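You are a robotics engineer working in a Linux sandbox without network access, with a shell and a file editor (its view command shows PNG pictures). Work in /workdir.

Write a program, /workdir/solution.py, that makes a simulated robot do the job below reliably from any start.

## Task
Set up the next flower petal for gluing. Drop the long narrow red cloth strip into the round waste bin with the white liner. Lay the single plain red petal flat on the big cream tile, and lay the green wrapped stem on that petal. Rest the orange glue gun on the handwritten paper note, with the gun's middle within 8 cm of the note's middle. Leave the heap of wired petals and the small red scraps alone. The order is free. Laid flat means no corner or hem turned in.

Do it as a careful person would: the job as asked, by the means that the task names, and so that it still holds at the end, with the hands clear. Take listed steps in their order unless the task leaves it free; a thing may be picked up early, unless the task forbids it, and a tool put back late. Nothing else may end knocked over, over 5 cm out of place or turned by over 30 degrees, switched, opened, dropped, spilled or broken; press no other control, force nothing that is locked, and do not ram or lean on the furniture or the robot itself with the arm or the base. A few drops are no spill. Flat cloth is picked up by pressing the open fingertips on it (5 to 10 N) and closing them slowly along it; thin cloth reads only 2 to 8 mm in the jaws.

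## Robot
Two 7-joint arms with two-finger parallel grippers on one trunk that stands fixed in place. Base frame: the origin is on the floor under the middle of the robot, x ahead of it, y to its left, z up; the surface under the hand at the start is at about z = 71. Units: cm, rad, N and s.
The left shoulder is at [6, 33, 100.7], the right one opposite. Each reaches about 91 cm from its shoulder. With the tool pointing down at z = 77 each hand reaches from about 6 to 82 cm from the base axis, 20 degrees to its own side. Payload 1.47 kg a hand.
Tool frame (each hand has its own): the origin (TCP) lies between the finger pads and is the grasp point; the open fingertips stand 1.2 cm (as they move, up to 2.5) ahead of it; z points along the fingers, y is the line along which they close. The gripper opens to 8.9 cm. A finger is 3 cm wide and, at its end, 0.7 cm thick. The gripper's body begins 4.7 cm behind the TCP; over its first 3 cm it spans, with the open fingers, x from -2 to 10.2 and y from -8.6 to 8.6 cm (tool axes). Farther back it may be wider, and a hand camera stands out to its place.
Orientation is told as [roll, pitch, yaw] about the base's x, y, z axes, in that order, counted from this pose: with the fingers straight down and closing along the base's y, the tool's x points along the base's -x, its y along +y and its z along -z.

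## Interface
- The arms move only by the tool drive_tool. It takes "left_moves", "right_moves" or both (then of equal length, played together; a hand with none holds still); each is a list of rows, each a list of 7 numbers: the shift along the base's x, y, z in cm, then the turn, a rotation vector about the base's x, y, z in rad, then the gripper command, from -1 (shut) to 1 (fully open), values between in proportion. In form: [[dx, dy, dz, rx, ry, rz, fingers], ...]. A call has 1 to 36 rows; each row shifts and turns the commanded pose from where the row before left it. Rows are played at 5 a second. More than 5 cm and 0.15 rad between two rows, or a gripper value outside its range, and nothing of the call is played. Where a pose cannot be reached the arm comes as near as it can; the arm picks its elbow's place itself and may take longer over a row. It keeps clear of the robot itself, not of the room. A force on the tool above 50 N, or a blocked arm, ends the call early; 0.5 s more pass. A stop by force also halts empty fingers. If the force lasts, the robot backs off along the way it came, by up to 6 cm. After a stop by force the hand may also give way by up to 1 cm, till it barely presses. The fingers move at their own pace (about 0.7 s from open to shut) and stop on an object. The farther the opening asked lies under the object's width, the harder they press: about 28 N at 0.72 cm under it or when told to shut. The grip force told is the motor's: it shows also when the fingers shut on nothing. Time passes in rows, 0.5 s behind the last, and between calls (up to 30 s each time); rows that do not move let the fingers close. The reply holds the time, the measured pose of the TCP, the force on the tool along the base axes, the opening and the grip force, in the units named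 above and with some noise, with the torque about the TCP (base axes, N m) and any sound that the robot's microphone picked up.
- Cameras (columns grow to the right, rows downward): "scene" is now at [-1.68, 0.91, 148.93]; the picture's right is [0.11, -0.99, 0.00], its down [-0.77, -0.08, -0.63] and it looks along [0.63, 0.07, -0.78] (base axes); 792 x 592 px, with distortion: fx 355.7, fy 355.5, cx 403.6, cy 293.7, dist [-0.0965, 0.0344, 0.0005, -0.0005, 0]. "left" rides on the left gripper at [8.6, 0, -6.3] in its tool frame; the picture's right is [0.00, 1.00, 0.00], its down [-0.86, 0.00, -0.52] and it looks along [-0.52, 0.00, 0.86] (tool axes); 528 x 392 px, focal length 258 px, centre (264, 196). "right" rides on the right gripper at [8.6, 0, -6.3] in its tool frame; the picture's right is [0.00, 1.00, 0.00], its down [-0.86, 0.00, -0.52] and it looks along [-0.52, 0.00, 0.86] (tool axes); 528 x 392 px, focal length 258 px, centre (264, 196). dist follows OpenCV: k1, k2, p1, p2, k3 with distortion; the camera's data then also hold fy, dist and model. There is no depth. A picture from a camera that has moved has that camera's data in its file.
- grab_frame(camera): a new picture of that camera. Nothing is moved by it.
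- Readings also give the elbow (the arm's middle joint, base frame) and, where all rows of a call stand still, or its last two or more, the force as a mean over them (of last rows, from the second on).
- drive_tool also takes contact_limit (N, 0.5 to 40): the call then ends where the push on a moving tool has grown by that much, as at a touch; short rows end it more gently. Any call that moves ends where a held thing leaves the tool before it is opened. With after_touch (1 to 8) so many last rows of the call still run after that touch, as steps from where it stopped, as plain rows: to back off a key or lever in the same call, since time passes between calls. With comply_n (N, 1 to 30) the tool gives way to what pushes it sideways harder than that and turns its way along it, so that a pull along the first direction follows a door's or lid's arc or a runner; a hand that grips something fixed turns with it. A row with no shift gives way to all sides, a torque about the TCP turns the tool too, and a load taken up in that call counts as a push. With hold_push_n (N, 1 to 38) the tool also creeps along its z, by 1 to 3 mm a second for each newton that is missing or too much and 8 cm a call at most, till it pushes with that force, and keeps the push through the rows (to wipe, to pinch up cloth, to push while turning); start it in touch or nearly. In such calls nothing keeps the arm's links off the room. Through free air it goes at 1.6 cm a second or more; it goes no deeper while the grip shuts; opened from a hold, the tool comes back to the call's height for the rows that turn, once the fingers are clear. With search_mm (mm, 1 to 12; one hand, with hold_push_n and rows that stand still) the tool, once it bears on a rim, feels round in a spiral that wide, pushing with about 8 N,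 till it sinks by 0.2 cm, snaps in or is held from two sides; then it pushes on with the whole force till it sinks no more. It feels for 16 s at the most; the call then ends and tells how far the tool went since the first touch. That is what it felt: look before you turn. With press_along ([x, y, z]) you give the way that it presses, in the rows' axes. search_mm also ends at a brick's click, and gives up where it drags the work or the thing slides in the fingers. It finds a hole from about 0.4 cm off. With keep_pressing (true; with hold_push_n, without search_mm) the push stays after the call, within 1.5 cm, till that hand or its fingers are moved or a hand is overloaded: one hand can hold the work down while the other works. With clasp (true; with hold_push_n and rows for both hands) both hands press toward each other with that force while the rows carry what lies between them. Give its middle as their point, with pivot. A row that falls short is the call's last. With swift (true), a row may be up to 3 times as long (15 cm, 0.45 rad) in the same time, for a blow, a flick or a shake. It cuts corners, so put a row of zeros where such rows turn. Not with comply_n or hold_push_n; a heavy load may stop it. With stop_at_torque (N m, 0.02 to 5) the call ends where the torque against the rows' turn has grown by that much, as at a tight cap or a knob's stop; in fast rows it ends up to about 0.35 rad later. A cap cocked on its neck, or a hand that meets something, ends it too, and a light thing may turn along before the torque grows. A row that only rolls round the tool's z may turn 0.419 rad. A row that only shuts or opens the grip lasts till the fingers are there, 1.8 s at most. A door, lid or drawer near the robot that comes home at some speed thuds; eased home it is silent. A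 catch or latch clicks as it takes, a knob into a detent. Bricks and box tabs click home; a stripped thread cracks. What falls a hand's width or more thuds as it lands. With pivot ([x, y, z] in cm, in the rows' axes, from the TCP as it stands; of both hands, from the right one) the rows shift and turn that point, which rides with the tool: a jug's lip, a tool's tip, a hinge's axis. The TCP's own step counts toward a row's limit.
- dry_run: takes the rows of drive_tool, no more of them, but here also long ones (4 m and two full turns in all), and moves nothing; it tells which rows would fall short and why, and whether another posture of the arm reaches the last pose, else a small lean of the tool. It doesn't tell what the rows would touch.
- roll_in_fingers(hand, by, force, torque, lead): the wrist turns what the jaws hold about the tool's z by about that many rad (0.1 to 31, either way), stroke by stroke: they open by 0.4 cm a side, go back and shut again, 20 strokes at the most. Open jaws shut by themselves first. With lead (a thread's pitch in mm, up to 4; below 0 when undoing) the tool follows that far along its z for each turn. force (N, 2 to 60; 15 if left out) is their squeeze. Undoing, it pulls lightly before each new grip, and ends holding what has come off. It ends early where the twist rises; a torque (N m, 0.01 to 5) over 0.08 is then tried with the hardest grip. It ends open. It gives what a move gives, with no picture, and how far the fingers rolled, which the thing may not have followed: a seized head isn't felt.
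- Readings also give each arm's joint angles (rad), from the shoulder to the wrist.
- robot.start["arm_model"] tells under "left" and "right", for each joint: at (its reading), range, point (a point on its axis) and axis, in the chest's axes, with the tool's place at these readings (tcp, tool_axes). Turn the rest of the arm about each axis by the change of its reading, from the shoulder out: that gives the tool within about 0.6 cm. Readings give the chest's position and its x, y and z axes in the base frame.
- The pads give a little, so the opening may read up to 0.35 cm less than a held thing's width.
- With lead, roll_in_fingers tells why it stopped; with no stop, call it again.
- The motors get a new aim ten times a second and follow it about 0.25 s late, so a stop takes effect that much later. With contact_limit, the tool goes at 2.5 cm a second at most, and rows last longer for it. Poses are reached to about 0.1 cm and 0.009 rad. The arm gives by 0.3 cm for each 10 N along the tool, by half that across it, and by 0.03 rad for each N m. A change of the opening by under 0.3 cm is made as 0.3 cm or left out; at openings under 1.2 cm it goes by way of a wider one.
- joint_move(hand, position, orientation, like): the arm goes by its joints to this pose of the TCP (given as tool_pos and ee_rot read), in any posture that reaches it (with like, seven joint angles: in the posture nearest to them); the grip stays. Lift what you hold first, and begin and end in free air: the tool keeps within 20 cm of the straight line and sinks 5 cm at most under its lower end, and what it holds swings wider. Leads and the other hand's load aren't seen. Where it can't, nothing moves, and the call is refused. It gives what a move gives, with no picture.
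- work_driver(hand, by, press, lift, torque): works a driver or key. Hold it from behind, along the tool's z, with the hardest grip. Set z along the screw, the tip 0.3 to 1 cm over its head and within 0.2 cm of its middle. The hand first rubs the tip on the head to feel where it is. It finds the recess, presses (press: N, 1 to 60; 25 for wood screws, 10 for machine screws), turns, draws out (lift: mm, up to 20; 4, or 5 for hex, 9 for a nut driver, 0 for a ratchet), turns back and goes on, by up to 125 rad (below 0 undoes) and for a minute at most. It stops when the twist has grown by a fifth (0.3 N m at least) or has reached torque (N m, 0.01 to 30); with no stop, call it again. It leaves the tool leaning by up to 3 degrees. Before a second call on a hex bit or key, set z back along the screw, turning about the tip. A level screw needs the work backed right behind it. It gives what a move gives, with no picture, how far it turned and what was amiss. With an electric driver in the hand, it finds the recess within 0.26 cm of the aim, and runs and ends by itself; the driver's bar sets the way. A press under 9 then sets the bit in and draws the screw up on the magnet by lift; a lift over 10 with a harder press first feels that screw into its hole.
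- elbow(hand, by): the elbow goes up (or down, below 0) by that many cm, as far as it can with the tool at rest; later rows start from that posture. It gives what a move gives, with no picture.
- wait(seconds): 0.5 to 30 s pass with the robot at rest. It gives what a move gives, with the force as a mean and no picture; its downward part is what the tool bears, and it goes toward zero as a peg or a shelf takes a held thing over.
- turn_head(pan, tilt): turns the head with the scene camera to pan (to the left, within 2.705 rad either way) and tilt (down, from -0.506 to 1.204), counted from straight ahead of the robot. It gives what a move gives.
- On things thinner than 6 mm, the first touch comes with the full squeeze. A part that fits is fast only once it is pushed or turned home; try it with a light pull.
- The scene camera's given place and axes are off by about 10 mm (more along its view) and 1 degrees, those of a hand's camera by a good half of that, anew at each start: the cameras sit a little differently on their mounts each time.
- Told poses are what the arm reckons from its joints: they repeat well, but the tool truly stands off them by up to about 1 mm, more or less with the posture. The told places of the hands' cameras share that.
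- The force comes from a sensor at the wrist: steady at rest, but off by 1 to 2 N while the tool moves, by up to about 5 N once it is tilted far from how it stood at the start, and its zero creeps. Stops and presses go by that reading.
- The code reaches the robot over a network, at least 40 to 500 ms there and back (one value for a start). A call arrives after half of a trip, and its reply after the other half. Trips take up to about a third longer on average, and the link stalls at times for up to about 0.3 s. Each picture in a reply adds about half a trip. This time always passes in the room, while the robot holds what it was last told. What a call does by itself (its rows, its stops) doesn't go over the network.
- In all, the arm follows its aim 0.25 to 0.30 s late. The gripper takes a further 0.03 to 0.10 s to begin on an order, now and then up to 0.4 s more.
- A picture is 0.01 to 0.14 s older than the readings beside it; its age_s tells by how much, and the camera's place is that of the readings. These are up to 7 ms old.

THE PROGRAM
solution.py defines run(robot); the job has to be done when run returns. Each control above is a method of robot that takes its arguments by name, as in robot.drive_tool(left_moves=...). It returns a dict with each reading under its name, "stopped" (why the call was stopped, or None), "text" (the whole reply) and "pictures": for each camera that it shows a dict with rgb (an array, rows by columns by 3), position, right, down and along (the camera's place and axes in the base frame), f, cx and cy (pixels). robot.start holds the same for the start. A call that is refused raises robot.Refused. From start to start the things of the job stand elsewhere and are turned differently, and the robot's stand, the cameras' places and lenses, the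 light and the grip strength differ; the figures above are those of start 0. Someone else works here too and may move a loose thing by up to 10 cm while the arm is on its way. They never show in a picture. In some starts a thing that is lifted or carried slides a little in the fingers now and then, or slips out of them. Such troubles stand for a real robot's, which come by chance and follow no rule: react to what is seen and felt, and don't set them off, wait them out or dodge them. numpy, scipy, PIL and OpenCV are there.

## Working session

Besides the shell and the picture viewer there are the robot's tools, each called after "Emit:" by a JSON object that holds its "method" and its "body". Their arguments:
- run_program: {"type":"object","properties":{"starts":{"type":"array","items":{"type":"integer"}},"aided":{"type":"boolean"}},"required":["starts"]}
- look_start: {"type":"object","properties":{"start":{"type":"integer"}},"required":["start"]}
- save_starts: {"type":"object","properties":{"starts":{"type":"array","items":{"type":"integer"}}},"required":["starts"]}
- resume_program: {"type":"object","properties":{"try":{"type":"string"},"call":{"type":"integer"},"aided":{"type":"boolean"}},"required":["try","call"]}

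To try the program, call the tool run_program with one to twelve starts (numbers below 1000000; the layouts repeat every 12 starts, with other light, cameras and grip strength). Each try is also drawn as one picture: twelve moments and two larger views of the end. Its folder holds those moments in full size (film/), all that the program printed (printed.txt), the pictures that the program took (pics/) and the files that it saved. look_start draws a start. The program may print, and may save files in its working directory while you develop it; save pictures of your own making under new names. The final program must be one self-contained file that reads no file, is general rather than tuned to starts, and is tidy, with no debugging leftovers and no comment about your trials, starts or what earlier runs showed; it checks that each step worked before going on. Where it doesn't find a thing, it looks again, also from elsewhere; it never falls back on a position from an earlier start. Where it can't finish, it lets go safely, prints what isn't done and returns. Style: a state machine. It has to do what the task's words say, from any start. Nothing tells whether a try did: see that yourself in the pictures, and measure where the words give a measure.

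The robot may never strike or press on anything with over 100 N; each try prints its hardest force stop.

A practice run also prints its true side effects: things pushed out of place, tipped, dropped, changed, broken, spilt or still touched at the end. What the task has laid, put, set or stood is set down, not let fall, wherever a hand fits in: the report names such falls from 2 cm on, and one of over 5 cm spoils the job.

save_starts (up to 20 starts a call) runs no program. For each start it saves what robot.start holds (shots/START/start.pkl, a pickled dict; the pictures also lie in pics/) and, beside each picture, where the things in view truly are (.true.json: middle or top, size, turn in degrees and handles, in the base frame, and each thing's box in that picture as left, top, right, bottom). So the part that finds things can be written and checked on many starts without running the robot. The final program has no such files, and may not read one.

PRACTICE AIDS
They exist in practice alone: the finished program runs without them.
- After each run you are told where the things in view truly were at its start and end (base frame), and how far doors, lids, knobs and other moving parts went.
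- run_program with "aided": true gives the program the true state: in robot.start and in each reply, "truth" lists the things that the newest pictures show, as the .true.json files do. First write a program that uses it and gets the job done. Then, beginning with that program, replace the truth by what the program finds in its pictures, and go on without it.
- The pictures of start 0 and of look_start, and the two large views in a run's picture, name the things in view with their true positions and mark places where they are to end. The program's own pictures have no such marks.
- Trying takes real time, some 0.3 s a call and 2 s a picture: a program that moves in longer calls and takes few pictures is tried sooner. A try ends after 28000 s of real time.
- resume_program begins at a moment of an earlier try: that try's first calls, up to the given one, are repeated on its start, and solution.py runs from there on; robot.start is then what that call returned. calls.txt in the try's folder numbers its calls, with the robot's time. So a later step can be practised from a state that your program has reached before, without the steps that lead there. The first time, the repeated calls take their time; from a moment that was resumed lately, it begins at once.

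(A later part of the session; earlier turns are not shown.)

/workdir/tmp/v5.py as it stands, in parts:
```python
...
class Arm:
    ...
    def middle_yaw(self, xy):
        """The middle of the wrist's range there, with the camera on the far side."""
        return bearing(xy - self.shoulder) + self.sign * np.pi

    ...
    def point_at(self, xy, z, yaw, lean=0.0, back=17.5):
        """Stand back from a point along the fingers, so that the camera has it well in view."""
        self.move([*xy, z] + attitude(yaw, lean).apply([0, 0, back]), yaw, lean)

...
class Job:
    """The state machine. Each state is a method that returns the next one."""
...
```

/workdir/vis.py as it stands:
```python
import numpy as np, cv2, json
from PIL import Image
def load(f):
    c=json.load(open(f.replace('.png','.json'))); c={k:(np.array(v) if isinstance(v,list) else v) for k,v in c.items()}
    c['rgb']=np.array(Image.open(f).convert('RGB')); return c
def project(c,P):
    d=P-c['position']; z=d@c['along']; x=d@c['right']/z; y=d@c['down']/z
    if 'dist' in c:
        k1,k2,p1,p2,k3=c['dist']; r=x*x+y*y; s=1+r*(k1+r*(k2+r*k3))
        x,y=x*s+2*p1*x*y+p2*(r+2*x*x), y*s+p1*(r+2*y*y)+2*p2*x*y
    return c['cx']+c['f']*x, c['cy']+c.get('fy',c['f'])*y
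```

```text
truly, at the start (base frame, cm): cloth strip middle [79.1, 13.2, 72.9], its own corners [[87.2, 16.2, 72.9], [70.6, 11.8, 72.8], [71.0, 10.4, 72.7], [87.6, 14.7, 72.8]], 100% lying open; waste bin middle [71.2, -29.2, 61.8], turned -90.0 degrees; plain petal middle [40.9, 30.0, 71.2], its own corners [[34.2, 34.7, 71.0], [31.7, 27.0, 71.0], [45.8, 23.3, 71.0], [48.0, 34.8, 71.0]], 100% lying open; work tile top [83.8, 22.0, 72.7], turned -90.0 degrees; wrapped flower stem middle [38.3, 8.8, 72.0], turned -155.0 degrees; hot glue gun middle [45.0, -11.1, 72.3], turned -19.0 degrees; handwritten note middle [41.0, -30.0, 71.0], its own corners [[32.4, -20.5, 71.0], [34.4, -39.5, 71.0], [49.7, -40.6, 71.0], [47.7, -19.5, 71.0]], 100% lying open; glue gun switch middle [41.3, -8.6, 73.7], turned to 12.0 degrees (shut -12.0, open 12.0); glue gun trigger middle [43.4, -11.9, 72.3], turned to -0.0 degrees (shut 0.0, open 22.0); glue stick in the gun middle [30.3, -10.8, 72.3], slid to 0.0 (shut 0.0, open 9.0); stem wire middle [70.3, 43.2, 72.1], turned -4.0 degrees; stem wire middle [71.1, 42.9, 72.1], turned -4.0 degrees; stem wire middle [70.3, 43.8, 72.1], turned -5.0 degrees; stem wire middle [70.0, 44.1, 72.1], turned -5.0 degrees; stem wire middle [71.1, 43.5, 72.1], turned -4.0 degrees; stem wire middle [69.0, 45.6, 72.1], turned -7.0 degrees
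truly, at the end (base frame, cm): cloth strip middle [71.9, -28.0, 52.7], its own corners [[77.1, -33.0, 51.8], [64.5, -27.5, 51.8], [64.4, -27.9, 53.3], [77.2, -33.0, 53.3]], 45% lying open; waste bin middle [71.2, -29.2, 61.8], turned -90.0 degrees; plain petal middle [73.1, 31.0, 73.0], its own corners [[69.3, 23.8, 72.7], [77.2, 22.3, 72.8], [79.0, 36.8, 73.7], [67.4, 37.4, 73.2]], 100% lying open; work tile top [83.8, 22.0, 72.7], turned -90.0 degrees; wrapped flower stem middle [74.1, 30.9, 73.8], turned 98.0 degrees; hot glue gun middle [44.3, -27.1, 72.3], turned -9.0 degrees; handwritten note middle [41.0, -30.0, 71.0], its own corners [[32.5, -20.5, 71.0], [34.4, -39.5, 71.0], [49.7, -40.6, 71.0], [47.7, -19.5, 71.0]], 100% lying open; glue gun switch middle [40.2, -25.3, 73.7], turned to 12.0 degrees (shut -12.0, open 12.0); glue gun trigger middle [42.8, -28.1, 72.4], turned to -0.0 degrees (shut 0.0, open 22.0); glue stick in the gun middle [29.7, -29.3, 72.4], slid to 0.0 (shut 0.0, open 9.0); stem wire middle [68.9, 45.9, 72.1], turned -7.0 degrees; stem wire middle [69.0, 45.6, 72.1], turned -7.0 degrees; stem wire middle [69.2, 46.2, 72.1], turned -7.0 degrees; stem wire middle [70.0, 44.1, 72.1], turned -5.0 degrees; stem wire middle [70.3, 43.2, 72.1], turned -4.0 degrees; stem wire middle [70.3, 43.8, 72.1], turned -5.0 degrees
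truly, parts that move: glue gun switch turns from -12 (shut) to 12 (open) degrees: 12 at the start, 12 to 12 on the way, 12 at the end; glue gun trigger turns from 0 (shut) to 22 (open) degrees: -0 at the start, -0 to -0 on the way, -0 at the end; glue stick in the gun slides from 0 (shut) to 90 (open) mm: 0 at the start, 0 to 0 on the way, 0 at the end
Done: drop the strip into the bin
Done: lay the petal flat on the tile
Done: lay the stem on the petal
Done: rest the glue gun on the note

start 386047: the program ran to its end; ended at 342 s after 152 calls; force stops 0; side effects: none; picture: runs/047_start386047/film.png
truly, at the start (base frame, cm): cloth strip middle [74.1, 8.2, 72.9], its own corners [[82.2, 11.2, 72.9], [65.6, 6.8, 72.8], [66.0, 5.4, 72.7], [82.6, 9.7, 72.8]], 100% lying open; waste bin middle [66.2, -34.2, 61.8], turned -90.0 degrees; plain petal middle [35.9, 25.0, 71.2], its own corners [[29.2, 29.7, 71.0], [26.7, 22.0, 71.0], [40.8, 18.3, 71.0], [43.0, 29.8, 71.0]], 100% lying open; work tile top [78.8, 17.0, 72.7], turned -90.0 degrees; wrapped flower stem middle [35.0, 9.0, 72.0], turned 0.0 degrees; hot glue gun middle [33.5, -5.7, 72.3], turned -63.0 degrees; handwritten note middle [36.0, -35.0, 71.0], its own corners [[27.4, -25.5, 71.0], [29.4, -44.5, 71.0], [44.7, -45.6, 71.0], [42.7, -24.5, 71.0]], 100% lying open; glue gun trigger middle [31.8, -5.1, 72.3], turned to -0.0 degrees (shut 0.0, open 22.0); glue gun switch middle [32.6, -1.3, 73.7], turned to 12.0 degrees (shut -12.0, open 12.0); glue gun cord middle [64.1, -2.9, 73.8]; cloth offcut middle [67.2, -14.2, 72.1], its own corners [[66.1, -15.8, 72.0], [68.4, -14.2, 72.1], [68.3, -12.7, 72.0], [66.0, -14.3, 72.0]], 100% lying open; cloth offcut middle [67.5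, -12.1, 72.1], its own corners [[66.0, -12.9, 72.0], [68.8, -12.5, 72.1], [68.9, -11.2, 72.0], [66.1, -11.7, 72.0]], 100% lying open; cloth offcut middle [67.9, -20.9, 72.1], its own corners [[66.1, -21.7, 72.0], [69.6, -21.2, 72.0], [69.7, -20.1, 72.0], [66.2, -20.5, 72.0]], 100% lying open; cloth offcut middle [69.3, -17.4, 72.1], its own corners [[68.6, -18.3, 72.0], [70.9, -17.5, 72.1], [70.0, -16.5, 72.1], [67.8, -17.4, 72.0]], 100% lying open; cloth offcut middle [69.3, -15.1, 72.1], its own corners [[68.1, -15.4, 72.1], [70.6, -16.5, 72.2], [70.5, -14.9, 72.2], [68.0, -13.7, 72.0]], 100% lying open; cloth offcut middle [70.2, -13.0, 72.1], its own corners [[69.0, -14.3, 72.0], [71.7, -13.0, 72.0], [71.4, -11.7, 72.0], [68.7, -13.0, 72.0]], 100% lying open
truly, at the end (base frame, cm): cloth strip middle [65.8, -32.7, 53.4], its own corners [[72.5, -37.1, 52.9], [59.7, -30.6, 57.6], [60.5, -29.3, 57.8], [73.2, -35.8, 52.8]], 98% lying open; waste bin middle [66.2, -34.2, 61.8], turned -90.0 degrees; plain petal middle [72.9, 23.2, 72.8], its own corners [[65.8, 19.3, 72.7], [71.6, 13.7, 72.7], [81.1, 24.8, 72.7], [71.7, 31.7, 73.0]], 100% lying open; work tile top [78.8, 17.0, 72.7], turned -90.0 degrees; wrapped flower stem middle [73.8, 22.8, 73.8], turned 64.0 degrees; hot glue gun middle [40.3, -34.6, 72.3], turned 11.0 degrees; handwritten note middle [36.1, -35.0, 71.0], its own corners [[27.5, -25.5, 71.0], [29.5, -44.5, 71.0], [44.8, -45.6, 71.0], [42.8, -24.5, 71.0]], 100% lying open; glue gun switch middle [35.9, -34.3, 73.7], turned to 12.0 degrees (shut -12.0, open 12.0); glue gun trigger middle [39.3, -36.1, 72.4], turned to -0.0 degrees (shut 0.0, open 22.0); glue stick in the gun middle [27.4, -41.5, 72.4], slid to 0.0 (shut 0.0, open 9.0); stem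 wire middle [63.9, 40.9, 72.1], turned -7.0 degrees; stem wire middle [64.0, 40.6, 72.1], turned -7.0 degrees; stem wire middle [64.2, 41.2, 72.1], turned -7.0 degrees; stem wire middle [65.0, 39.1, 72.1], turned -5.0 degrees; stem wire middle [65.0, 40.3, 72.1], turned -7.0 degrees; stem wire middle [65.0, 40.0, 72.1], turned -6.0 degrees
truly, parts that move: glue gun trigger turns from 0 (shut) to 22 (open) degrees: -0 at the start, -0 to -0 on the way, -0 at the end; glue gun switch turns from -12 (shut) to 12 (open) degrees: 12 at the start, 12 to 12 on the way, 12 at the end; glue stick in the gun slides from 0 (shut) to 90 (open) mm: 0 at the start, 0 to 0 on the way, 0 at the end
Setback in check_gun: the gun is not near the note's middle
Done: drop the strip into the bin
Done: lay the petal flat on the tile
Done: lay the stem on the petal
Done: rest the glue gun on the note

start 240812: the program ran to its end; ended at 288 s after 124 calls; force stops 0; side effects: none; picture: runs/047_start240812/film.png
truly, at the start (base frame, cm): cloth strip middle [74.1, 8.2, 72.9], its own corners [[82.2, 11.2, 72.9], [65.6, 6.8, 72.8], [66.0, 5.4, 72.7], [82.6, 9.7, 72.8]], 100% lying open; waste bin middle [66.2, -34.2, 61.8], turned -90.0 degrees; plain petal middle [35.9, 25.0, 71.2], its own corners [[29.2, 29.7, 71.0], [26.7, 22.0, 71.0], [40.8, 18.3, 71.0], [43.0, 29.8, 71.0]], 100% lying open; work tile top [78.8, 17.0, 72.7], turned -90.0 degrees; wrapped flower stem middle [30.0, 1.0, 72.0], turned 30.0 degrees; hot glue gun middle [38.4, -19.0, 72.3], turned 19.0 degrees; handwritten note middle [36.0, -35.0, 71.0], its own corners [[27.4, -25.5, 71.0], [29.4, -44.5, 71.0], [44.7, -45.6, 71.0], [42.7, -24.5, 71.0]], 100% lying open; glue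 gun switch middle [34.0, -19.3, 73.7], turned to 12.0 degrees (shut -12.0, open 12.0); glue gun trigger middle [37.6, -20.6, 72.4], turned to -0.0 degrees (shut 0.0, open 22.0); glue gun cord middle [60.0, -3.7, 73.7]; glue stick in the gun middle [26.6, -27.8, 72.4], slid to 0.0 (shut 0.0, open 9.0); cloth offcut middle [67.2, -14.2, 72.1], its own corners [[66.1, -15.8, 72.0], [68.4, -14.2, 72.1], [68.3, -12.7, 72.0], [66.0, -14.3, 72.0]], 100% lying open; cloth offcut middle [67.5, -12.1, 72.1], its own corners [[66.0, -12.9, 72.0], [68.8, -12.5, 72.1], [68.9, -11.2, 72.0], [66.1, -11.7, 72.0]], 100% lying open; cloth offcut middle [67.9, -20.9, 72.1], its own corners [[66.1, -21.7, 72.0], [69.6, -21.2, 72.0], [69.7, -20.1, 72.0], [66.2, -20.5, 72.0]], 100% lying open; cloth offcut middle [69.3, -15.1, 72.1], its own corners [[68.1, -15.4, 72.1], [70.6, -16.5, 72.2], [70.5, -14.9, 72.2], [68.0, -13.7, 72.0]], 100% lying open; cloth offcut middle [69.3, -17.4, 72.1], its own corners [[68.6, -18.3, 72.0], [70.9, -17.5, 72.1], [70.0, -16.5, 72.1], [67.8, -17.4, 72.0]], 100% lying open
truly, at the end (base frame, cm): cloth strip middle [64.7, -35.2, 53.4], its own corners [[72.5, -37.2, 52.3], [58.7, -35.0, 57.9], [58.9, -33.6, 58.1], [72.7, -35.7, 52.3]], 95% lying open; waste bin middle [66.2, -34.2, 61.8], turned -90.0 degrees; plain petal middle [73.0, 23.9, 72.8], its own corners [[66.2, 19.4, 72.7], [72.4, 14.3, 72.7], [81.0, 26.1, 72.8], [71.1, 32.3, 73.1]], 100% lying open; work tile top [78.8, 17.0, 72.7], turned -90.0 degrees; wrapped flower stem middle [74.0, 23.0, 73.8], turned 68.0 degrees; hot glue gun middle [38.7, -32.0, 72.3], turned 29.0 degrees; handwritten note middle [36.0, -35.0, 71.0], its own corners [[27.4, -25.5, 71.0], [29.4, -44.5, 71.0],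 [44.7, -45.6, 71.0], [42.7, -24.5, 71.0]], 100% lying open; glue gun switch middle [34.4, -33.1, 73.7], turned to 12.0 degrees (shut -12.0, open 12.0); glue gun trigger middle [38.2, -33.7, 72.4], turned to -0.0 degrees (shut 0.0, open 22.0); glue stick in the gun middle [28.5, -42.6, 72.4], slid to 0.0 (shut 0.0, open 9.0); stem wire middle [63.9, 40.9, 72.1], turned -7.0 degrees; stem wire middle [64.0, 40.6, 72.1], turned -7.0 degrees; stem wire middle [64.2, 41.2, 72.1], turned -7.0 degrees; stem wire middle [65.0, 39.1, 72.1], turned -5.0 degrees; stem wire middle [65.0, 40.3, 72.1], turned -7.0 degrees; stem wire middle [65.0, 40.0, 72.1], turned -6.0 degrees
truly, parts that move: glue gun switch turns from -12 (shut) to 12 (open) degrees: 12 at the start, 12 to 12 on the way, 12 at the end; glue gun trigger turns from 0 (shut) to 22 (open) degrees: -0 at the start, -0 to -0 on the way, -0 at the end; glue stick in the gun slides from 0 (shut) to 90 (open) mm: 0 at the start, 0 to 0 on the way, 0 at the end
Done: drop the strip into the bin
Done: lay the petal flat on the tile
Done: lay the stem on the petal
Done: rest the glue gun on the note

start 886341: the program ran to its end; ended at 309 s after 124 calls; force stops 0; side effects: none; picture: runs/047_start886341/film.png
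truly, at the start (base frame, cm): cloth strip middle [69.1, 18.3, 72.9], its own corners [[77.2, 21.2, 72.9], [60.6, 16.8, 72.8], [61.0, 15.4, 72.7], [77.6, 19.7, 72.8]], 100% lying open; waste bin middle [61.2, -24.2, 61.8], turned -90.0 degrees; plain petal middle [30.9, 35.0, 71.2], its own corners [[24.2, 39.7, 71.0], [21.7, 32.0, 71.0], [35.8, 28.3, 71.0], [38.0, 39.8, 71.0]], 100% lying open; work tile top [73.8, 27.0, 72.7], turned -90.0 degrees; wrapped flower stem middle [23.4, 13.8, 72.0], turned 76.0 degrees; hot glue gun middle [44.7, 8.1, 72.4], turned 13.0 degrees; handwritten note middle [31.0, -25.0, 71.0], its own corners [[22.5, -15.5, 71.0], [24.4, -34.5, 71.0], [39.7, -35.6, 71.0], [37.7, -14.5, 71.0]], 100% lying open; stem wire middle [60.3, 48.2, 72.1], turned -4.0 degrees; stem wire middle [61.1, 47.9, 72.1], turned -4.0 degrees; stem wire middle [60.3, 48.8, 72.1], turned -5.0 degrees; stem wire middle [60.0, 49.1, 72.1], turned -5.0 degrees; stem wire middle [61.1, 48.5, 72.1], turned -4.0 degrees; glue stick in the gun middle [32.1, 0.6, 72.2], slid to -0.0 (shut 0.0, open 9.0); stem wire middle [60.6, 49.4, 72.1], turned -6.0 degrees; stem wire middle [60.0, 50.0, 72.1], turned -6.0 degrees; stem wire middle [60.6, 49.7, 72.1], turned -6.0 degrees
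truly, at the end (base frame, cm): cloth strip middle [61.5, -26.9, 53.8], its own corners [[54.7, -23.0, 52.4], [67.7, -26.6, 57.5], [67.7, -27.9, 58.2], [54.1, -24.0, 53.4]], 88% lying open; waste bin middle [61.2, -24.2, 61.8], turned -90.0 degrees; plain petal middle [67.6, 32.8, 72.9], its own corners [[60.9, 37.4, 72.7], [58.5, 29.7, 72.7], [72.6, 26.2, 73.3], [74.7, 37.7, 73.0]], 100% lying open; work tile top [73.8, 27.0, 72.7], turned -90.0 degrees; wrapped flower stem middle [67.4, 34.6, 73.8], turned 180.0 degrees; hot glue gun middle [32.3, -20.7, 72.3], turned 103.0 degrees; handwritten note middle [31.0, -25.0, 71.0], its own corners [[22.4, -15.5, 71.0], [24.5, -34.6, 71.0], [39.8, -35.5, 71.0], [37.6, -14.5, 71.0]], 100% lying open; glue stick in the gun middle [39.8, -33.4, 72.4], slid to 0.0 (shut 0.0, open 9.0); glue gun switch middle [32.2, -25.2, 73.7], turned to 12.0 degrees (shut -12.0, open 12.0); glue gun trigger middle [33.8, -21.7, 72.4], turned to -0.0 degrees (shut 0.0, open 22.0); stem wire middle [60.3, 48.2, 72.1], turned -4.0 degrees; stem wire middle [60.0, 49.1, 72.1], turned -5.0 degrees; stem wire middle [60.3, 48.8, 72.1], turned -5.0 degrees; stem wire middle [59.0, 50.6, 72.1], turned -7.0 degrees; stem wire middle [58.9, 50.9, 72.1], turned -7.0 degrees; stem wire middle [61.1, 47.9, 72.1], turned -4.0 degrees
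truly, parts that move: glue stick in the gun slides from 0 (shut) to 90 (open) mm: -0 at the start, -0 to -0 on the way, 0 at the end; glue gun trigger turns from 0 (shut) to 22 (open) degrees: -0 at the start, -0 to -0 on the way, -0 at the end; glue gun switch turns from -12 (shut) to 12 (open) degrees: 12 at the start, 12 to 12 on the way, 12 at the end
Done: drop the strip into the bin
Done: lay the petal flat on the tile
Done: lay the stem on the petal
Done: rest the glue gun on the note

start 799414: the program ran to its end; ended at 274 s after 120 calls; force stops 0; side effects: none; picture: runs/047_start799414/film.png
truly, at the start (base frame, cm): cloth strip middle [69.1, 13.2, 72.9], its own corners [[77.2, 16.2, 72.9], [60.6, 11.8, 72.8], [61.0, 10.4, 72.7], [77.6, 14.7, 72.8]], 100% lying open; waste bin middle [61.2, -29.2, 61.8], turned -90.0 degrees; plain petal middle [30.9, 30.0, 71.2], its own corners [[24.2, 34.7, 71.0], [21.7, 27.0, 71.0], [35.8, 23.3, 71.0], [38.0, 34.8, 71.0]], 100% lying open; work tile top [73.8, 22.0, 72.7], turned -90.0 degrees; wrapped flower stem middle [36.7, 11.4, 72.0], turned -121.0 degrees; hot glue gun middle [31.1, -7.2, 72.3], turned 87.0 degrees; handwritten note middle [31.0, -30.0, 71.0], its own corners [[22.4, -20.5, 71.0], [24.4, -39.5, 71.0], [39.7, -40.6, 71.0], [37.7, -19.5, 71.0]], 100% lying open; glue gun cord middle [52.7, -4.1, 74.0]; glue gun switch middle [29.7, -11.4, 73.7], turned to 12.0 degrees (shut -12.0, open 12.0); glue gun trigger middle [32.2, -8.6, 72.3], turned to -0.0 degrees (shut 0.0, open 22.0); glue stick in the gun middle [34.8, -21.4, 72.3], slid to 0.0 (shut 0.0, open 9.0); stem wire middle [60.3, 43.2, 72.1], turned -4.0 degrees; stem wire middle [60.0, 44.1, 72.1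], turned -5.0 degrees; stem wire middle [60.3, 43.8, 72.1], turned -5.0 degrees; stem wire middle [59.0, 45.6, 72.1], turned -7.0 degrees; stem wire middle [61.1, 42.9, 72.1], turned -4.0 degrees
truly, at the end (base frame, cm): cloth strip middle [60.6, -27.8, 53.2], its own corners [[67.2, -32.6, 52.4], [54.8, -25.3, 57.2], [55.7, -24.1, 57.5], [68.0, -31.3, 52.4]], 98% lying open; waste bin middle [61.2, -29.2, 61.8], turned -90.0 degrees; plain petal middle [68.4, 28.1, 72.9], its own corners [[61.9, 33.1, 72.7], [59.1, 25.5, 72.7], [73.1, 21.2, 72.9], [75.7, 32.6, 73.1]], 100% lying open; work tile top [73.8, 22.0, 72.7], turned -90.0 degrees; wrapped flower stem middle [67.7, 30.0, 73.8], turned -3.0 degrees; hot glue gun middle [32.4, -25.7, 72.3], turned 100.0 degrees; handwritten note middle [30.9, -29.9, 71.0], its own corners [[22.4, -20.3, 71.0], [24.3, -39.4, 71.0], [39.6, -40.5, 71.0], [37.7, -19.4, 71.0]], 100% lying open; glue stick in the gun middle [39.2, -38.7, 72.4], slid to 0.0 (shut 0.0, open 9.0); glue gun switch middle [32.0, -30.2, 73.7], turned to 12.0 degrees (shut -12.0, open 12.0); glue gun trigger middle [33.8, -26.8, 72.4], turned to -0.0 degrees (shut 0.0, open 22.0); stem wire middle [59.0, 45.6, 72.1], turned -7.0 degrees; stem wire middle [58.9, 45.9, 72.1], turned -7.0 degrees; stem wire middle [60.0, 44.1, 72.1], turned -5.0 degrees; stem wire middle [60.3, 43.2, 72.1], turned -4.0 degrees; stem wire middle [59.2, 46.2, 72.1], turned -7.0 degrees; stem wire middle [60.3, 43.8, 72.1], turned -5.0 degrees
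truly, parts that move: glue gun switch turns from -12 (shut) to 12 (open) degrees: 12 at the start, 12 to 12 on the way, 12 at the end; glue gun trigger turns from 0 (shut) to 22 (open) degrees: -0 at the start, -0 to -0 on the way, -0 at the end; glue stick in the gun slides from 0 (shut) to 90 (open) mm: 0 at the start, 0 to 0 on the way, 0 at the end
Done: drop the strip into the bin
Done: lay the petal flat on the tile
Done: lay the stem on the petal
Done: rest the glue gun on the note

start 15827: the program ran to its end; ended at 317 s after 124 calls; force stops 0; side effects: none; picture: runs/047_start15827/film.png
truly, at the start (base frame, cm): cloth strip middle [74.1, 18.2, 72.9], its own corners [[82.2, 21.2, 72.9], [65.6, 16.8, 72.8], [66.0, 15.4, 72.7], [82.6, 19.7, 72.8]], 100% lying open; waste bin middle [66.2, -24.2, 61.8], turned -90.0 degrees; plain petal middle [35.9, 35.0, 71.2], its own corners [[29.2, 39.7, 71.0], [26.7, 32.0, 71.0], [40.8, 28.3, 71.0], [43.0, 39.8, 71.0]], 100% lying open; work tile top [78.8, 27.0, 72.7], turned -90.0 degrees; wrapped flower stem middle [35.4, 21.7, 72.0], turned 18.0 degrees; hot glue gun middle [30.5, 9.6, 72.3], turned 92.0 degrees; handwritten note middle [36.0, -25.0, 71.0], its own corners [[27.4, -15.4, 71.0], [29.4, -34.5, 71.0], [44.7, -35.5, 71.0], [42.7, -14.5, 71.0]], 100% lying open; glue stick in the gun middle [35.5, -4.2, 72.3], slid to 0.0 (shut 0.0, open 9.0); glue gun cord middle [58.8, -3.4, 72.7]; glue gun switch middle [29.5, 5.3, 73.7], turned to 12.0 degrees (shut -12.0, open 12.0); glue gun trigger middle [31.8, 8.4, 72.3], turned to -0.0 degrees (shut 0.0, open 22.0); cloth offcut middle [67.2, -4.2, 72.1], its own corners [[66.1, -5.8, 72.0], [68.4, -4.2, 72.1], [68.3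, -2.7, 72.0], [66.0, -4.3, 72.0]], 100% lying open; cloth offcut middle [67.5, -2.1, 72.1], its own corners [[66.0, -2.9, 72.0], [68.8, -2.5, 72.1], [68.9, -1.2, 72.0], [66.1, -1.7, 72.0]], 100% lying open; cloth offcut middle [67.9, -10.9, 72.1], its own corners [[66.1, -11.7, 72.0], [69.6, -11.2, 72.0], [69.7, -10.1, 72.0], [66.2, -10.5, 72.0]], 100% lying open; cloth offcut middle [69.3, -5.1, 72.1], its own corners [[68.1, -5.4, 72.1], [70.6, -6.5, 72.2], [70.5, -4.9, 72.2], [68.0, -3.7, 72.0]], 100% lying open; cloth offcut middle [69.3, -7.4, 72.1], its own corners [[68.6, -8.3, 72.0], [70.9, -7.5, 72.1], [70.0, -6.5, 72.1], [67.8, -7.4, 72.0]], 100% lying open
truly, at the end (base frame, cm): cloth strip middle [67.4, -28.3, 52.5], its own corners [[72.8, -24.3, 53.3], [60.2, -27.1, 53.4], [60.0, -27.3, 51.9], [72.8, -24.3, 51.8]], 42% lying open; waste bin middle [66.2, -24.2, 61.8], turned -90.0 degrees; plain petal middle [72.3, 33.2, 72.9], its own corners [[64.5, 31.0, 72.7], [68.8, 24.2, 72.7], [80.6, 32.8, 72.9], [73.1, 41.7, 73.0]], 100% lying open; work tile top [78.8, 27.0, 72.7], turned -90.0 degrees; wrapped flower stem middle [70.9, 34.3, 73.8], turned 50.0 degrees; hot glue gun middle [35.7, -20.5, 72.3], turned 116.0 degrees; handwritten note middle [35.9, -24.5, 71.0], its own corners [[27.2, -15.1, 71.0], [29.6, -34.1, 71.0], [44.9, -34.8, 71.0], [42.4, -13.8, 71.0]], 100% lying open; glue stick in the gun middle [45.7, -31.2, 72.4], slid to 0.0 (shut 0.0, open 9.0); glue gun switch middle [36.5, -24.9, 73.7], turned to 12.0 degrees (shut -12.0, open 12.0); glue gun trigger middle [37.4, -21.1, 72.4], turned to -0.0 degrees (shut 0.0, open 22.0); stem wire middle [64.0, 50.6, 72.1], turned -7.0 degrees; stem wire middle [65.3, 48.2, 72.1], turned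 -4.0 degrees; stem wire middle [63.9, 50.9, 72.1], turned -7.0 degrees; stem wire middle [65.0, 49.1, 72.1], turned -5.0 degrees; stem wire middle [65.3, 48.8, 72.1], turned -5.0 degrees; stem wire middle [64.2, 51.2, 72.1], turned -7.0 degrees
truly, parts that move: glue stick in the gun slides from 0 (shut) to 90 (open) mm: 0 at the start, 0 to 0 on the way, 0 at the end; glue gun switch turns from -12 (shut) to 12 (open) degrees: 12 at the start, 12 to 12 on the way, 12 at the end; glue gun trigger turns from 0 (shut) to 22 (open) degrees: -0 at the start, -0 to -0 on the way, -0 at the end
Done: drop the strip into the bin
Done: lay the petal flat on the tile
Done: lay the stem on the petal
Done: rest the glue gun on the note
```

```bash
cd /workdir; cat scr.py; python3 scr.py '047_start390252' '047_start315757' '047_start192974' '047_start471783' '047_start761056' '047_start889493'; cp tmp/m.png tmp/scrA.png; python3 scr.py '047_start973542' '047_start386047' '047_start240812' '047_start886341' '047_start799414' '047_start15827'; cp tmp/m.png tmp/scrB.png; cmp solution.py tmp/v5.py && echo same
```

```text
import sys,glob
from per import *
from vis import load
from PIL import Image
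# scraps + gun before/after for runs
cols=[]
for run in sorted(sum([glob.glob('runs/'+g) for g in sys.argv[1:]],[])):
    fs=sorted(glob.glob(run+'/pics/*_scene.png'))[1:]; fs=[f for f in fs if abs(load(f)['along'][1])<0.08]; col=[]
    b=find_bin(TopView(load(fs[0]),*BENCH_CORNERS,72,4)).xy
    for f in (fs[0],fs[-1]):
        v=TopView(load(f),b+(-10,6),b+(20,32),72,9); a=np.ascontiguousarray(np.clip(v.rgb,0,255).astype('u1').transpose(1,0,2)[::-1,::-1][:268,:232]); cv2.putText(a,run[5:],(2,14),0,.5,(0,0,255)); col.append(a)
    cols.append(np.vstack(col))
Image.fromarray(np.hstack(cols)).save('tmp/m.png')
same
```

View /workdir/tmp/scrA.png

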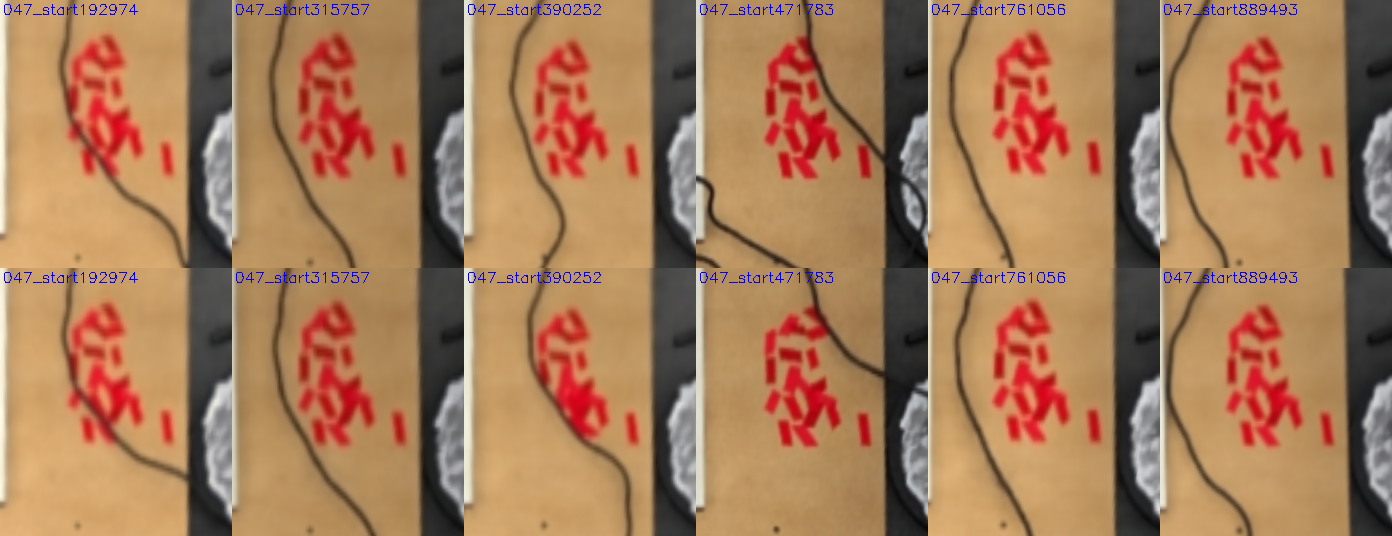

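View /workdir/tmp/scrB.png

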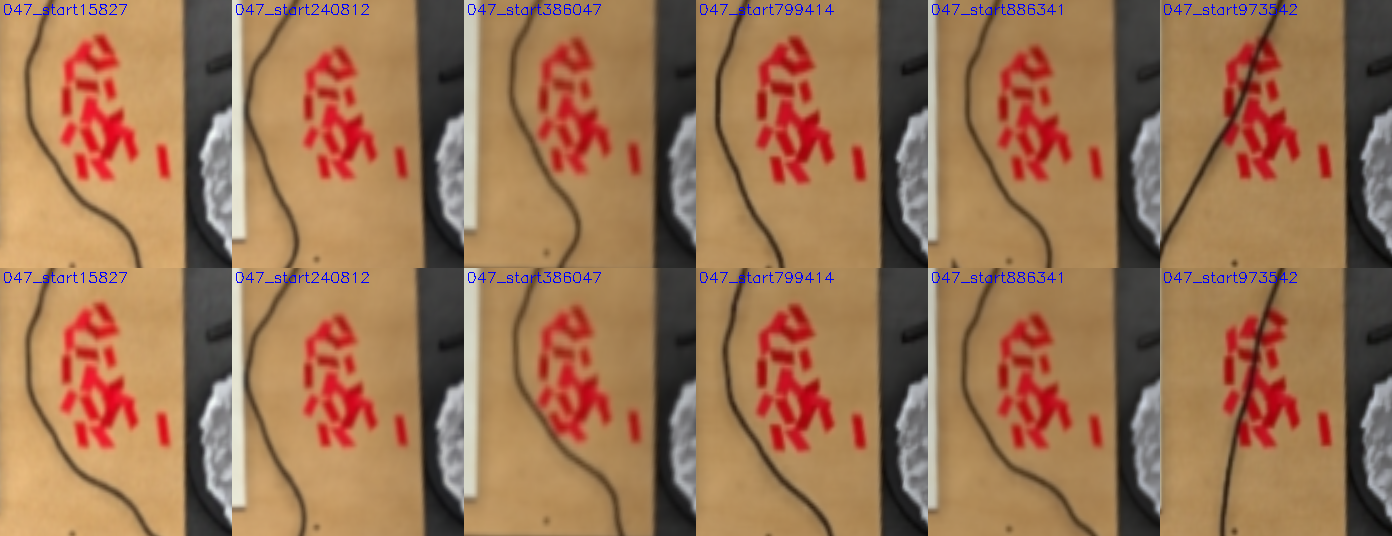

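View /workdir/runs/047_start386047/film.png

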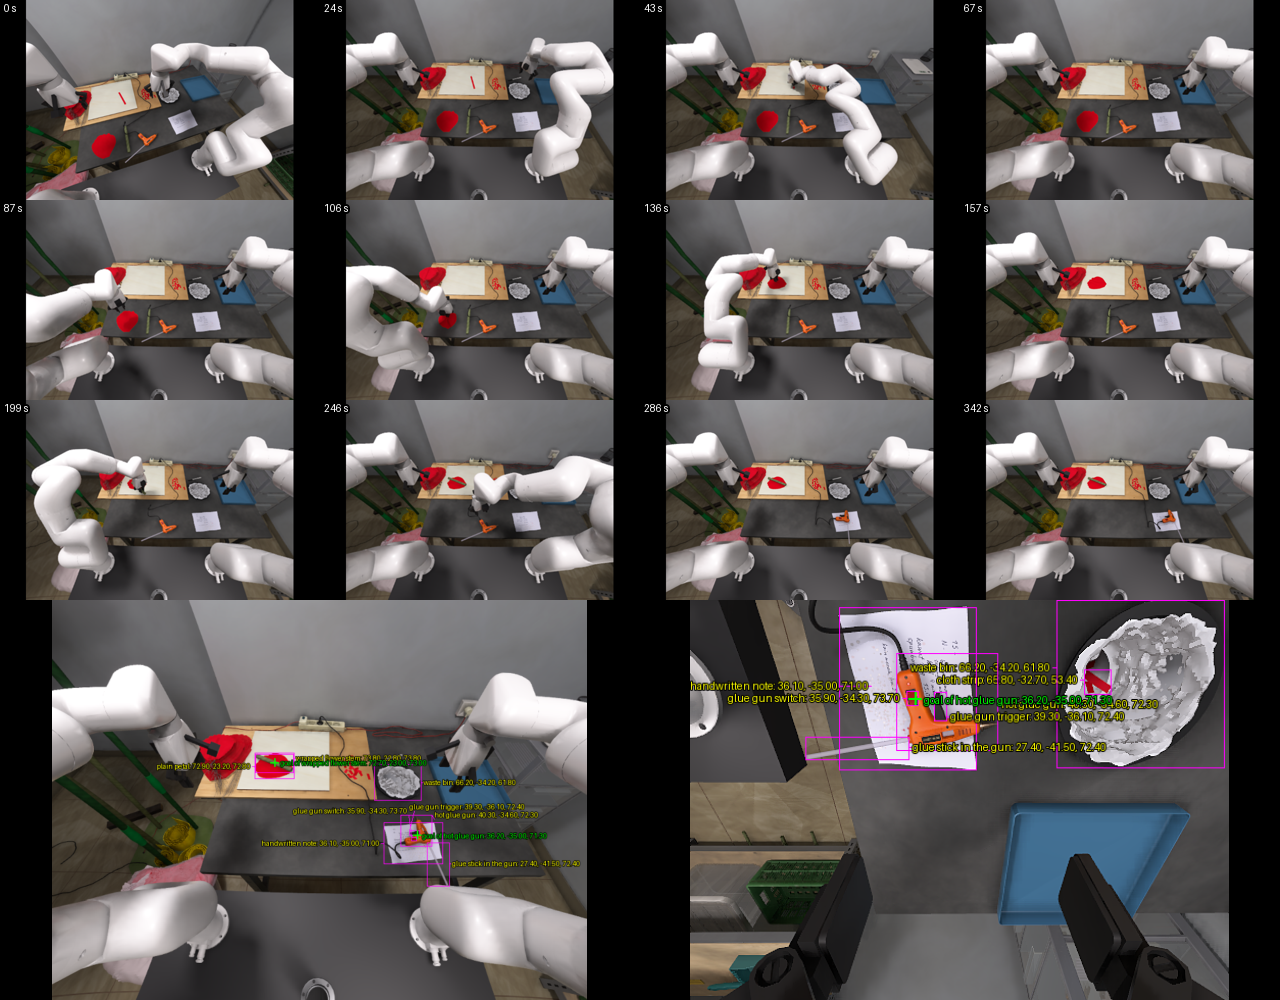

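```bash
cd /workdir && tail -3 runs/047_start390252/calls.txt | cut -c1-200; for s in 390252 471783 973542 386047; do tail -1 runs/047_start$s/calls.txt | cut -c1-100; done; head -8 runs/047_start390252/calls.txt | cut -c1-160; python3 - <<'E'
import json,glob
f=sorted(glob.glob('shots/*/pics/*right*.true.json'))[:1]+sorted(glob.glob('shots/*/pics/*scene*.true.json'))[:1]
for x in f:
    d=json.load(open(x)); print(x,type(d),len(d)); 
    items=d if isinstance(d,list) else d.get('things',d)
    for t in items:
        if 'offcut' in str(t): print(str(t)[:400]); break
E
grep -n "def point_at" -A22 src/c_arm.py; grep -n "def picture" -A10 src/c_arm.py
```

```text
118 263.4 s joint_move
119 264.4 s turn_head
120 264.5 s grab_frame
120 264.5 s grab_frame
120 287.4 s grab_frame
120 281.6 s grab_frame
152 341.8 s grab_frame
1 2.0 s joint_move
2 4.4 s joint_move
3 5.7 s turn_head
4 5.7 s grab_frame
5 17.9 s drive_tool
6 18.0 s grab_frame
7 20.3 s drive_tool
8 20.4 s grab_frame
shots/0/pics/000_right.true.json <class 'dict'> 2
{'name': 'cloth offcut', 'centre': [62.9, -10.9, 72.1], 'corners': [[64.6, -11.2, 72.0], [64.7, -10.1, 72.0], [61.2, -10.5, 72.0], [61.1, -11.6, 72.0]], 'top_z': 72.1, 'own_corners': [[61.1, -11.6, 72.0], [64.6, -11.2, 72.0], [64.7, -10.1, 72.0], [61.2, -10.5, 72.0]], 'lies_open': 1.0, 'box': [253, 200, 262, 216]}
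shots/0/pics/000_scene.true.json <class 'dict'> 2
{'name': 'cloth offcut', 'centre': [62.9, -10.9, 72.1], 'corners': [[64.6, -11.2, 72.0], [64.7, -10.1, 72.0], [61.2, -10.5, 72.0], [61.1, -11.6, 72.0]], 'top_z': 72.1, 'own_corners': [[61.1, -11.6, 72.0], [64.6, -11.2, 72.0], [64.7, -10.1, 72.0], [61.2, -10.5, 72.0]], 'lies_open': 1.0, 'box': [466, 289, 472, 300]}
128:    def point_at(self, xy, z, yaw, lean=0.0, back=17.5):
129-        """Stand back from a point along the fingers, so that the camera has it well in view."""
130-        self.move([*xy, z] + attitude(yaw, lean).apply([0, 0, back]), yaw, lean)
131-
132-    def picture(self):
133-        """A picture of the hand camera, with its place corrected and the fingers marked."""
134-        picture = dict(self.robot.grab_frame(camera=self.side)["pictures"][self.side])
135-        hand = Rotation.from_euler("xyz", self.reading("ee_rot"))
136-        picture["visible"] = np.ones(picture["rgb"].shape[:2], np.float32)
137-        for side in (1, -1):
138-            box = itertools.product((-2.2, 2.2), (side * (self.gap / 2 - 0.6), side * 9.0),
139-                                    (4.0, -fingertip_lead(self.gap) - 0.5))
140-            pixels = np.column_stack(project(picture, self.position + hand.apply(list(box))))
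141-            cv2.fillConvexPoly(picture["visible"], cv2.convexHull(pixels.astype(np.int32)), 0)
142-        picture["position"] = picture["position"] + hand.apply(self.camera_shift)
143-        return picture
144-
145-    def look(self, xy, z, radius=23):
146-        return TopView(self.picture(), xy - radius, xy + radius, z, 8)
147-
148-    def remember_grasp(self):
149-        self.taken_at = self.position, self.yaw, self.lean, self.gap
150-
132:    def picture(self):
133-        """A picture of the hand camera, with its place corrected and the fingers marked."""
134-        picture = dict(self.robot.grab_frame(camera=self.side)["pictures"][self.side])
135-        hand = Rotation.from_euler("xyz", self.reading("ee_rot"))
136-        picture["visible"] = np.ones(picture["rgb"].shape[:2], np.float32)
137-        for side in (1, -1):
138-            box = itertools.product((-2.2, 2.2), (side * (self.gap / 2 - 0.6), side * 9.0),
139-                                    (4.0, -fingertip_lead(self.gap) - 0.5))
140-            pixels = np.column_stack(project(picture, self.position + hand.apply(list(box))))
141-            cv2.fillConvexPoly(picture["visible"], cv2.convexHull(pixels.astype(np.int32)), 0)
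142-        picture["position"] = picture["position"] + hand.apply(self.camera_shift)
```

```bash
cd /workdir && cp tmp/v5.py solution.py && cat >> solution.py <<'E'


def run(robot):
    import json
    job = Job(robot)
    arm = job.right
    robot.turn_head(pan=0.0, tilt=0.95)
    truth = robot.grab_frame(camera="scene")["truth"]
    things = truth["things"] if isinstance(truth, dict) else truth
    binxy = np.array([t for t in things if t["name"] == "waste bin"][0]["centre"][:2])
    found = {}
    for dx in (-2, 4, 9, 14, 19):
        for dy, dyaw in ((14, 0.0), (19, 0.0), (24, 0.0)):
            xy = binxy + (dx, dy)
            try:
                arm.point_at(xy, 72.0, arm.middle_yaw(xy) + dyaw, 0.5, back=12.0)
            except Exception as e:
                print("skip", e); continue
            truth = robot.grab_frame(camera="right")["truth"]
            things = truth["things"] if isinstance(truth, dict) else truth
            for t in things:
                if t["name"] == "cloth offcut":
                    found[tuple(np.round(t["centre"], 1))] = (np.array(t["own_corners"])[:, :2] - binxy).round(2).tolist()
    json.dump(list(found.values()), open("scraps.json", "w"))
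    print(len(found), "scraps")
E
```

```text
(no output)
```

Emit:
{"method": "resume_program", "body": {"try": "047_start390252", "call": 4, "aided": true}}

```text
start 390252: the program ran to its end; ended at 28 s after 32 calls; force stops 0; side effects: none; picture: runs/048_start390252/film.png
truly, at the start (base frame, cm): cloth strip middle [69.1, 18.2, 72.9], its own corners [[77.2, 21.2, 72.9], [60.6, 16.8, 72.8], [61.0, 15.4, 72.7], [77.6, 19.7, 72.8]], 100% lying open; waste bin middle [61.2, -24.2, 61.8], turned -90.0 degrees; plain petal middle [30.9, 35.0, 71.2], its own corners [[24.2, 39.7, 71.0], [21.7, 32.0, 71.0], [35.8, 28.3, 71.0], [38.0, 39.8, 71.0]], 100% lying open; work tile top [73.8, 27.0, 72.7], turned -90.0 degrees; wrapped flower stem middle [35.2, 15.1, 72.0], turned 149.0 degrees; hot glue gun middle [36.1, -5.3, 72.3], turned -66.0 degrees; handwritten note middle [31.0, -25.0, 71.0], its own corners [[22.5, -15.5, 71.0], [24.4, -34.5, 71.0], [39.7, -35.6, 71.0], [37.7, -14.5, 71.0]], 100% lying open; glue gun switch middle [35.5, -0.9, 73.7], turned to 12.0 degrees (shut -12.0, open 12.0); glue gun trigger middle [34.5, -4.6, 72.3], turned to -0.0 degrees (shut 0.0, open 22.0); glue stick in the gun middle [26.5, 5.7, 72.3], slid to 0.0 (shut 0.0, open 9.0); cloth offcut middle [62.2, -4.2, 72.1], its own corners [[61.1, -5.8, 72.0], [63.4, -4.2, 72.1], [63.3, -2.7, 72.0], [61.0, -4.3, 72.0]], 100% lying open; cloth offcut middle [62.5, -2.1, 72.1], its own corners [[61.0, -2.9, 72.0], [63.8, -2.5, 72.1], [63.9, -1.2, 72.0], [61.1, -1.7, 72.0]], 100% lying open; glue gun cord middle [62.0, 5.4, 72.8]; cloth offcut middle [62.9, -10.9, 72.1], its own corners [[61.1, -11.7, 72.0], [64.6, -11.2, 72.0], [64.7, -10.1, 72.0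], [61.2, -10.5, 72.0]], 100% lying open; cloth offcut middle [64.3, -5.1, 72.1], its own corners [[63.1, -5.4, 72.1], [65.6, -6.5, 72.2], [65.5, -4.9, 72.2], [63.0, -3.7, 72.0]], 100% lying open; cloth offcut middle [64.3, -7.4, 72.1], its own corners [[63.6, -8.3, 72.0], [65.9, -7.5, 72.1], [65.0, -6.5, 72.1], [62.8, -7.4, 72.0]], 100% lying open
truly, at the end (base frame, cm): cloth strip middle [69.1, 18.2, 72.9], its own corners [[77.2, 21.2, 72.9], [60.6, 16.8, 72.8], [61.0, 15.4, 72.7], [77.6, 19.7, 72.8]], 100% lying open; waste bin middle [61.2, -24.2, 61.8], turned -90.0 degrees; plain petal middle [30.9, 35.0, 71.2], its own corners [[24.2, 39.7, 71.0], [21.7, 32.0, 71.0], [35.8, 28.3, 71.0], [38.0, 39.8, 71.0]], 100% lying open; work tile top [73.8, 27.0, 72.7], turned -90.0 degrees; wrapped flower stem middle [35.2, 15.1, 72.0], turned 149.0 degrees; hot glue gun middle [36.1, -5.3, 72.3], turned -66.0 degrees; handwritten note middle [31.0, -25.0, 71.0], its own corners [[22.5, -15.5, 71.0], [24.4, -34.5, 71.0], [39.7, -35.6, 71.0], [37.7, -14.5, 71.0]], 100% lying open; cloth offcut middle [74.6, -2.3, 72.0], its own corners [[73.3, -2.3, 72.0], [75.5, -3.7, 72.0], [75.8, -2.3, 72.0], [73.7, -0.9, 72.0]], 100% lying open; cloth offcut middle [73.5, -3.3, 72.1], its own corners [[73.6, -4.1, 72.2], [74.6, -2.6, 72.1], [73.4, -2.5, 72.1], [72.4, -4.0, 72.1]], 100% lying open; cloth offcut middle [75.4, -4.5, 72.0], its own corners [[74.4, -5.8, 72.0], [76.5, -4.6, 72.0], [76.4, -3.3, 72.0], [74.3, -4.5, 72.0]], 100% lying open; cloth offcut middle [72.6, -0.8, 72.1], its own corners [[71.6, -1.4, 72.1], [74.2, -1.2, 72.1], [73.5, -0.2, 72.0], [70.9, -0.4, 72.0]], 100% lying open; cloth offcut middle [73.3, -4.7, 72.1], its own corners [[72.3, -3.7, 72.0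], [73.2, -6.4, 72.0], [74.3, -5.6, 72.1], [73.4, -2.9, 72.0]], 100% lying open; cloth offcut middle [71.0, -2.7, 72.1], its own corners [[71.4, -3.9, 72.1], [71.9, -1.3, 72.0], [70.5, -1.6, 72.0], [70.1, -4.1, 72.0]], 100% lying open; cloth offcut middle [70.6, -5.2, 72.1], its own corners [[69.8, -6.0, 72.0], [71.9, -5.4, 72.0], [71.5, -4.4, 72.0], [69.3, -4.9, 72.0]], 100% lying open; cloth offcut middle [69.4, -0.5, 72.0], its own corners [[67.9, -1.1, 72.0], [70.9, -1.1, 72.0], [70.8, 0.0, 72.0], [67.8, 0.0, 72.0]], 100% lying open; cloth offcut middle [68.4, -2.9, 72.0], its own corners [[66.8, -3.2, 72.0], [69.7, -4.0, 72.0], [70.0, -2.6, 72.0], [67.1, -1.8, 72.0]], 100% lying open
truly, parts that move: glue gun switch turns from -12 (shut) to 12 (open) degrees: 12 at the start, 12 to 12 on the way, 12 at the end; glue gun trigger turns from 0 (shut) to 22 (open) degrees: -0 at the start, -0 to -0 on the way, -0 at the end; glue stick in the gun slides from 0 (shut) to 90 (open) mm: 0 at the start, 0 to 0 on the way, 0 at the end
20 scraps
```

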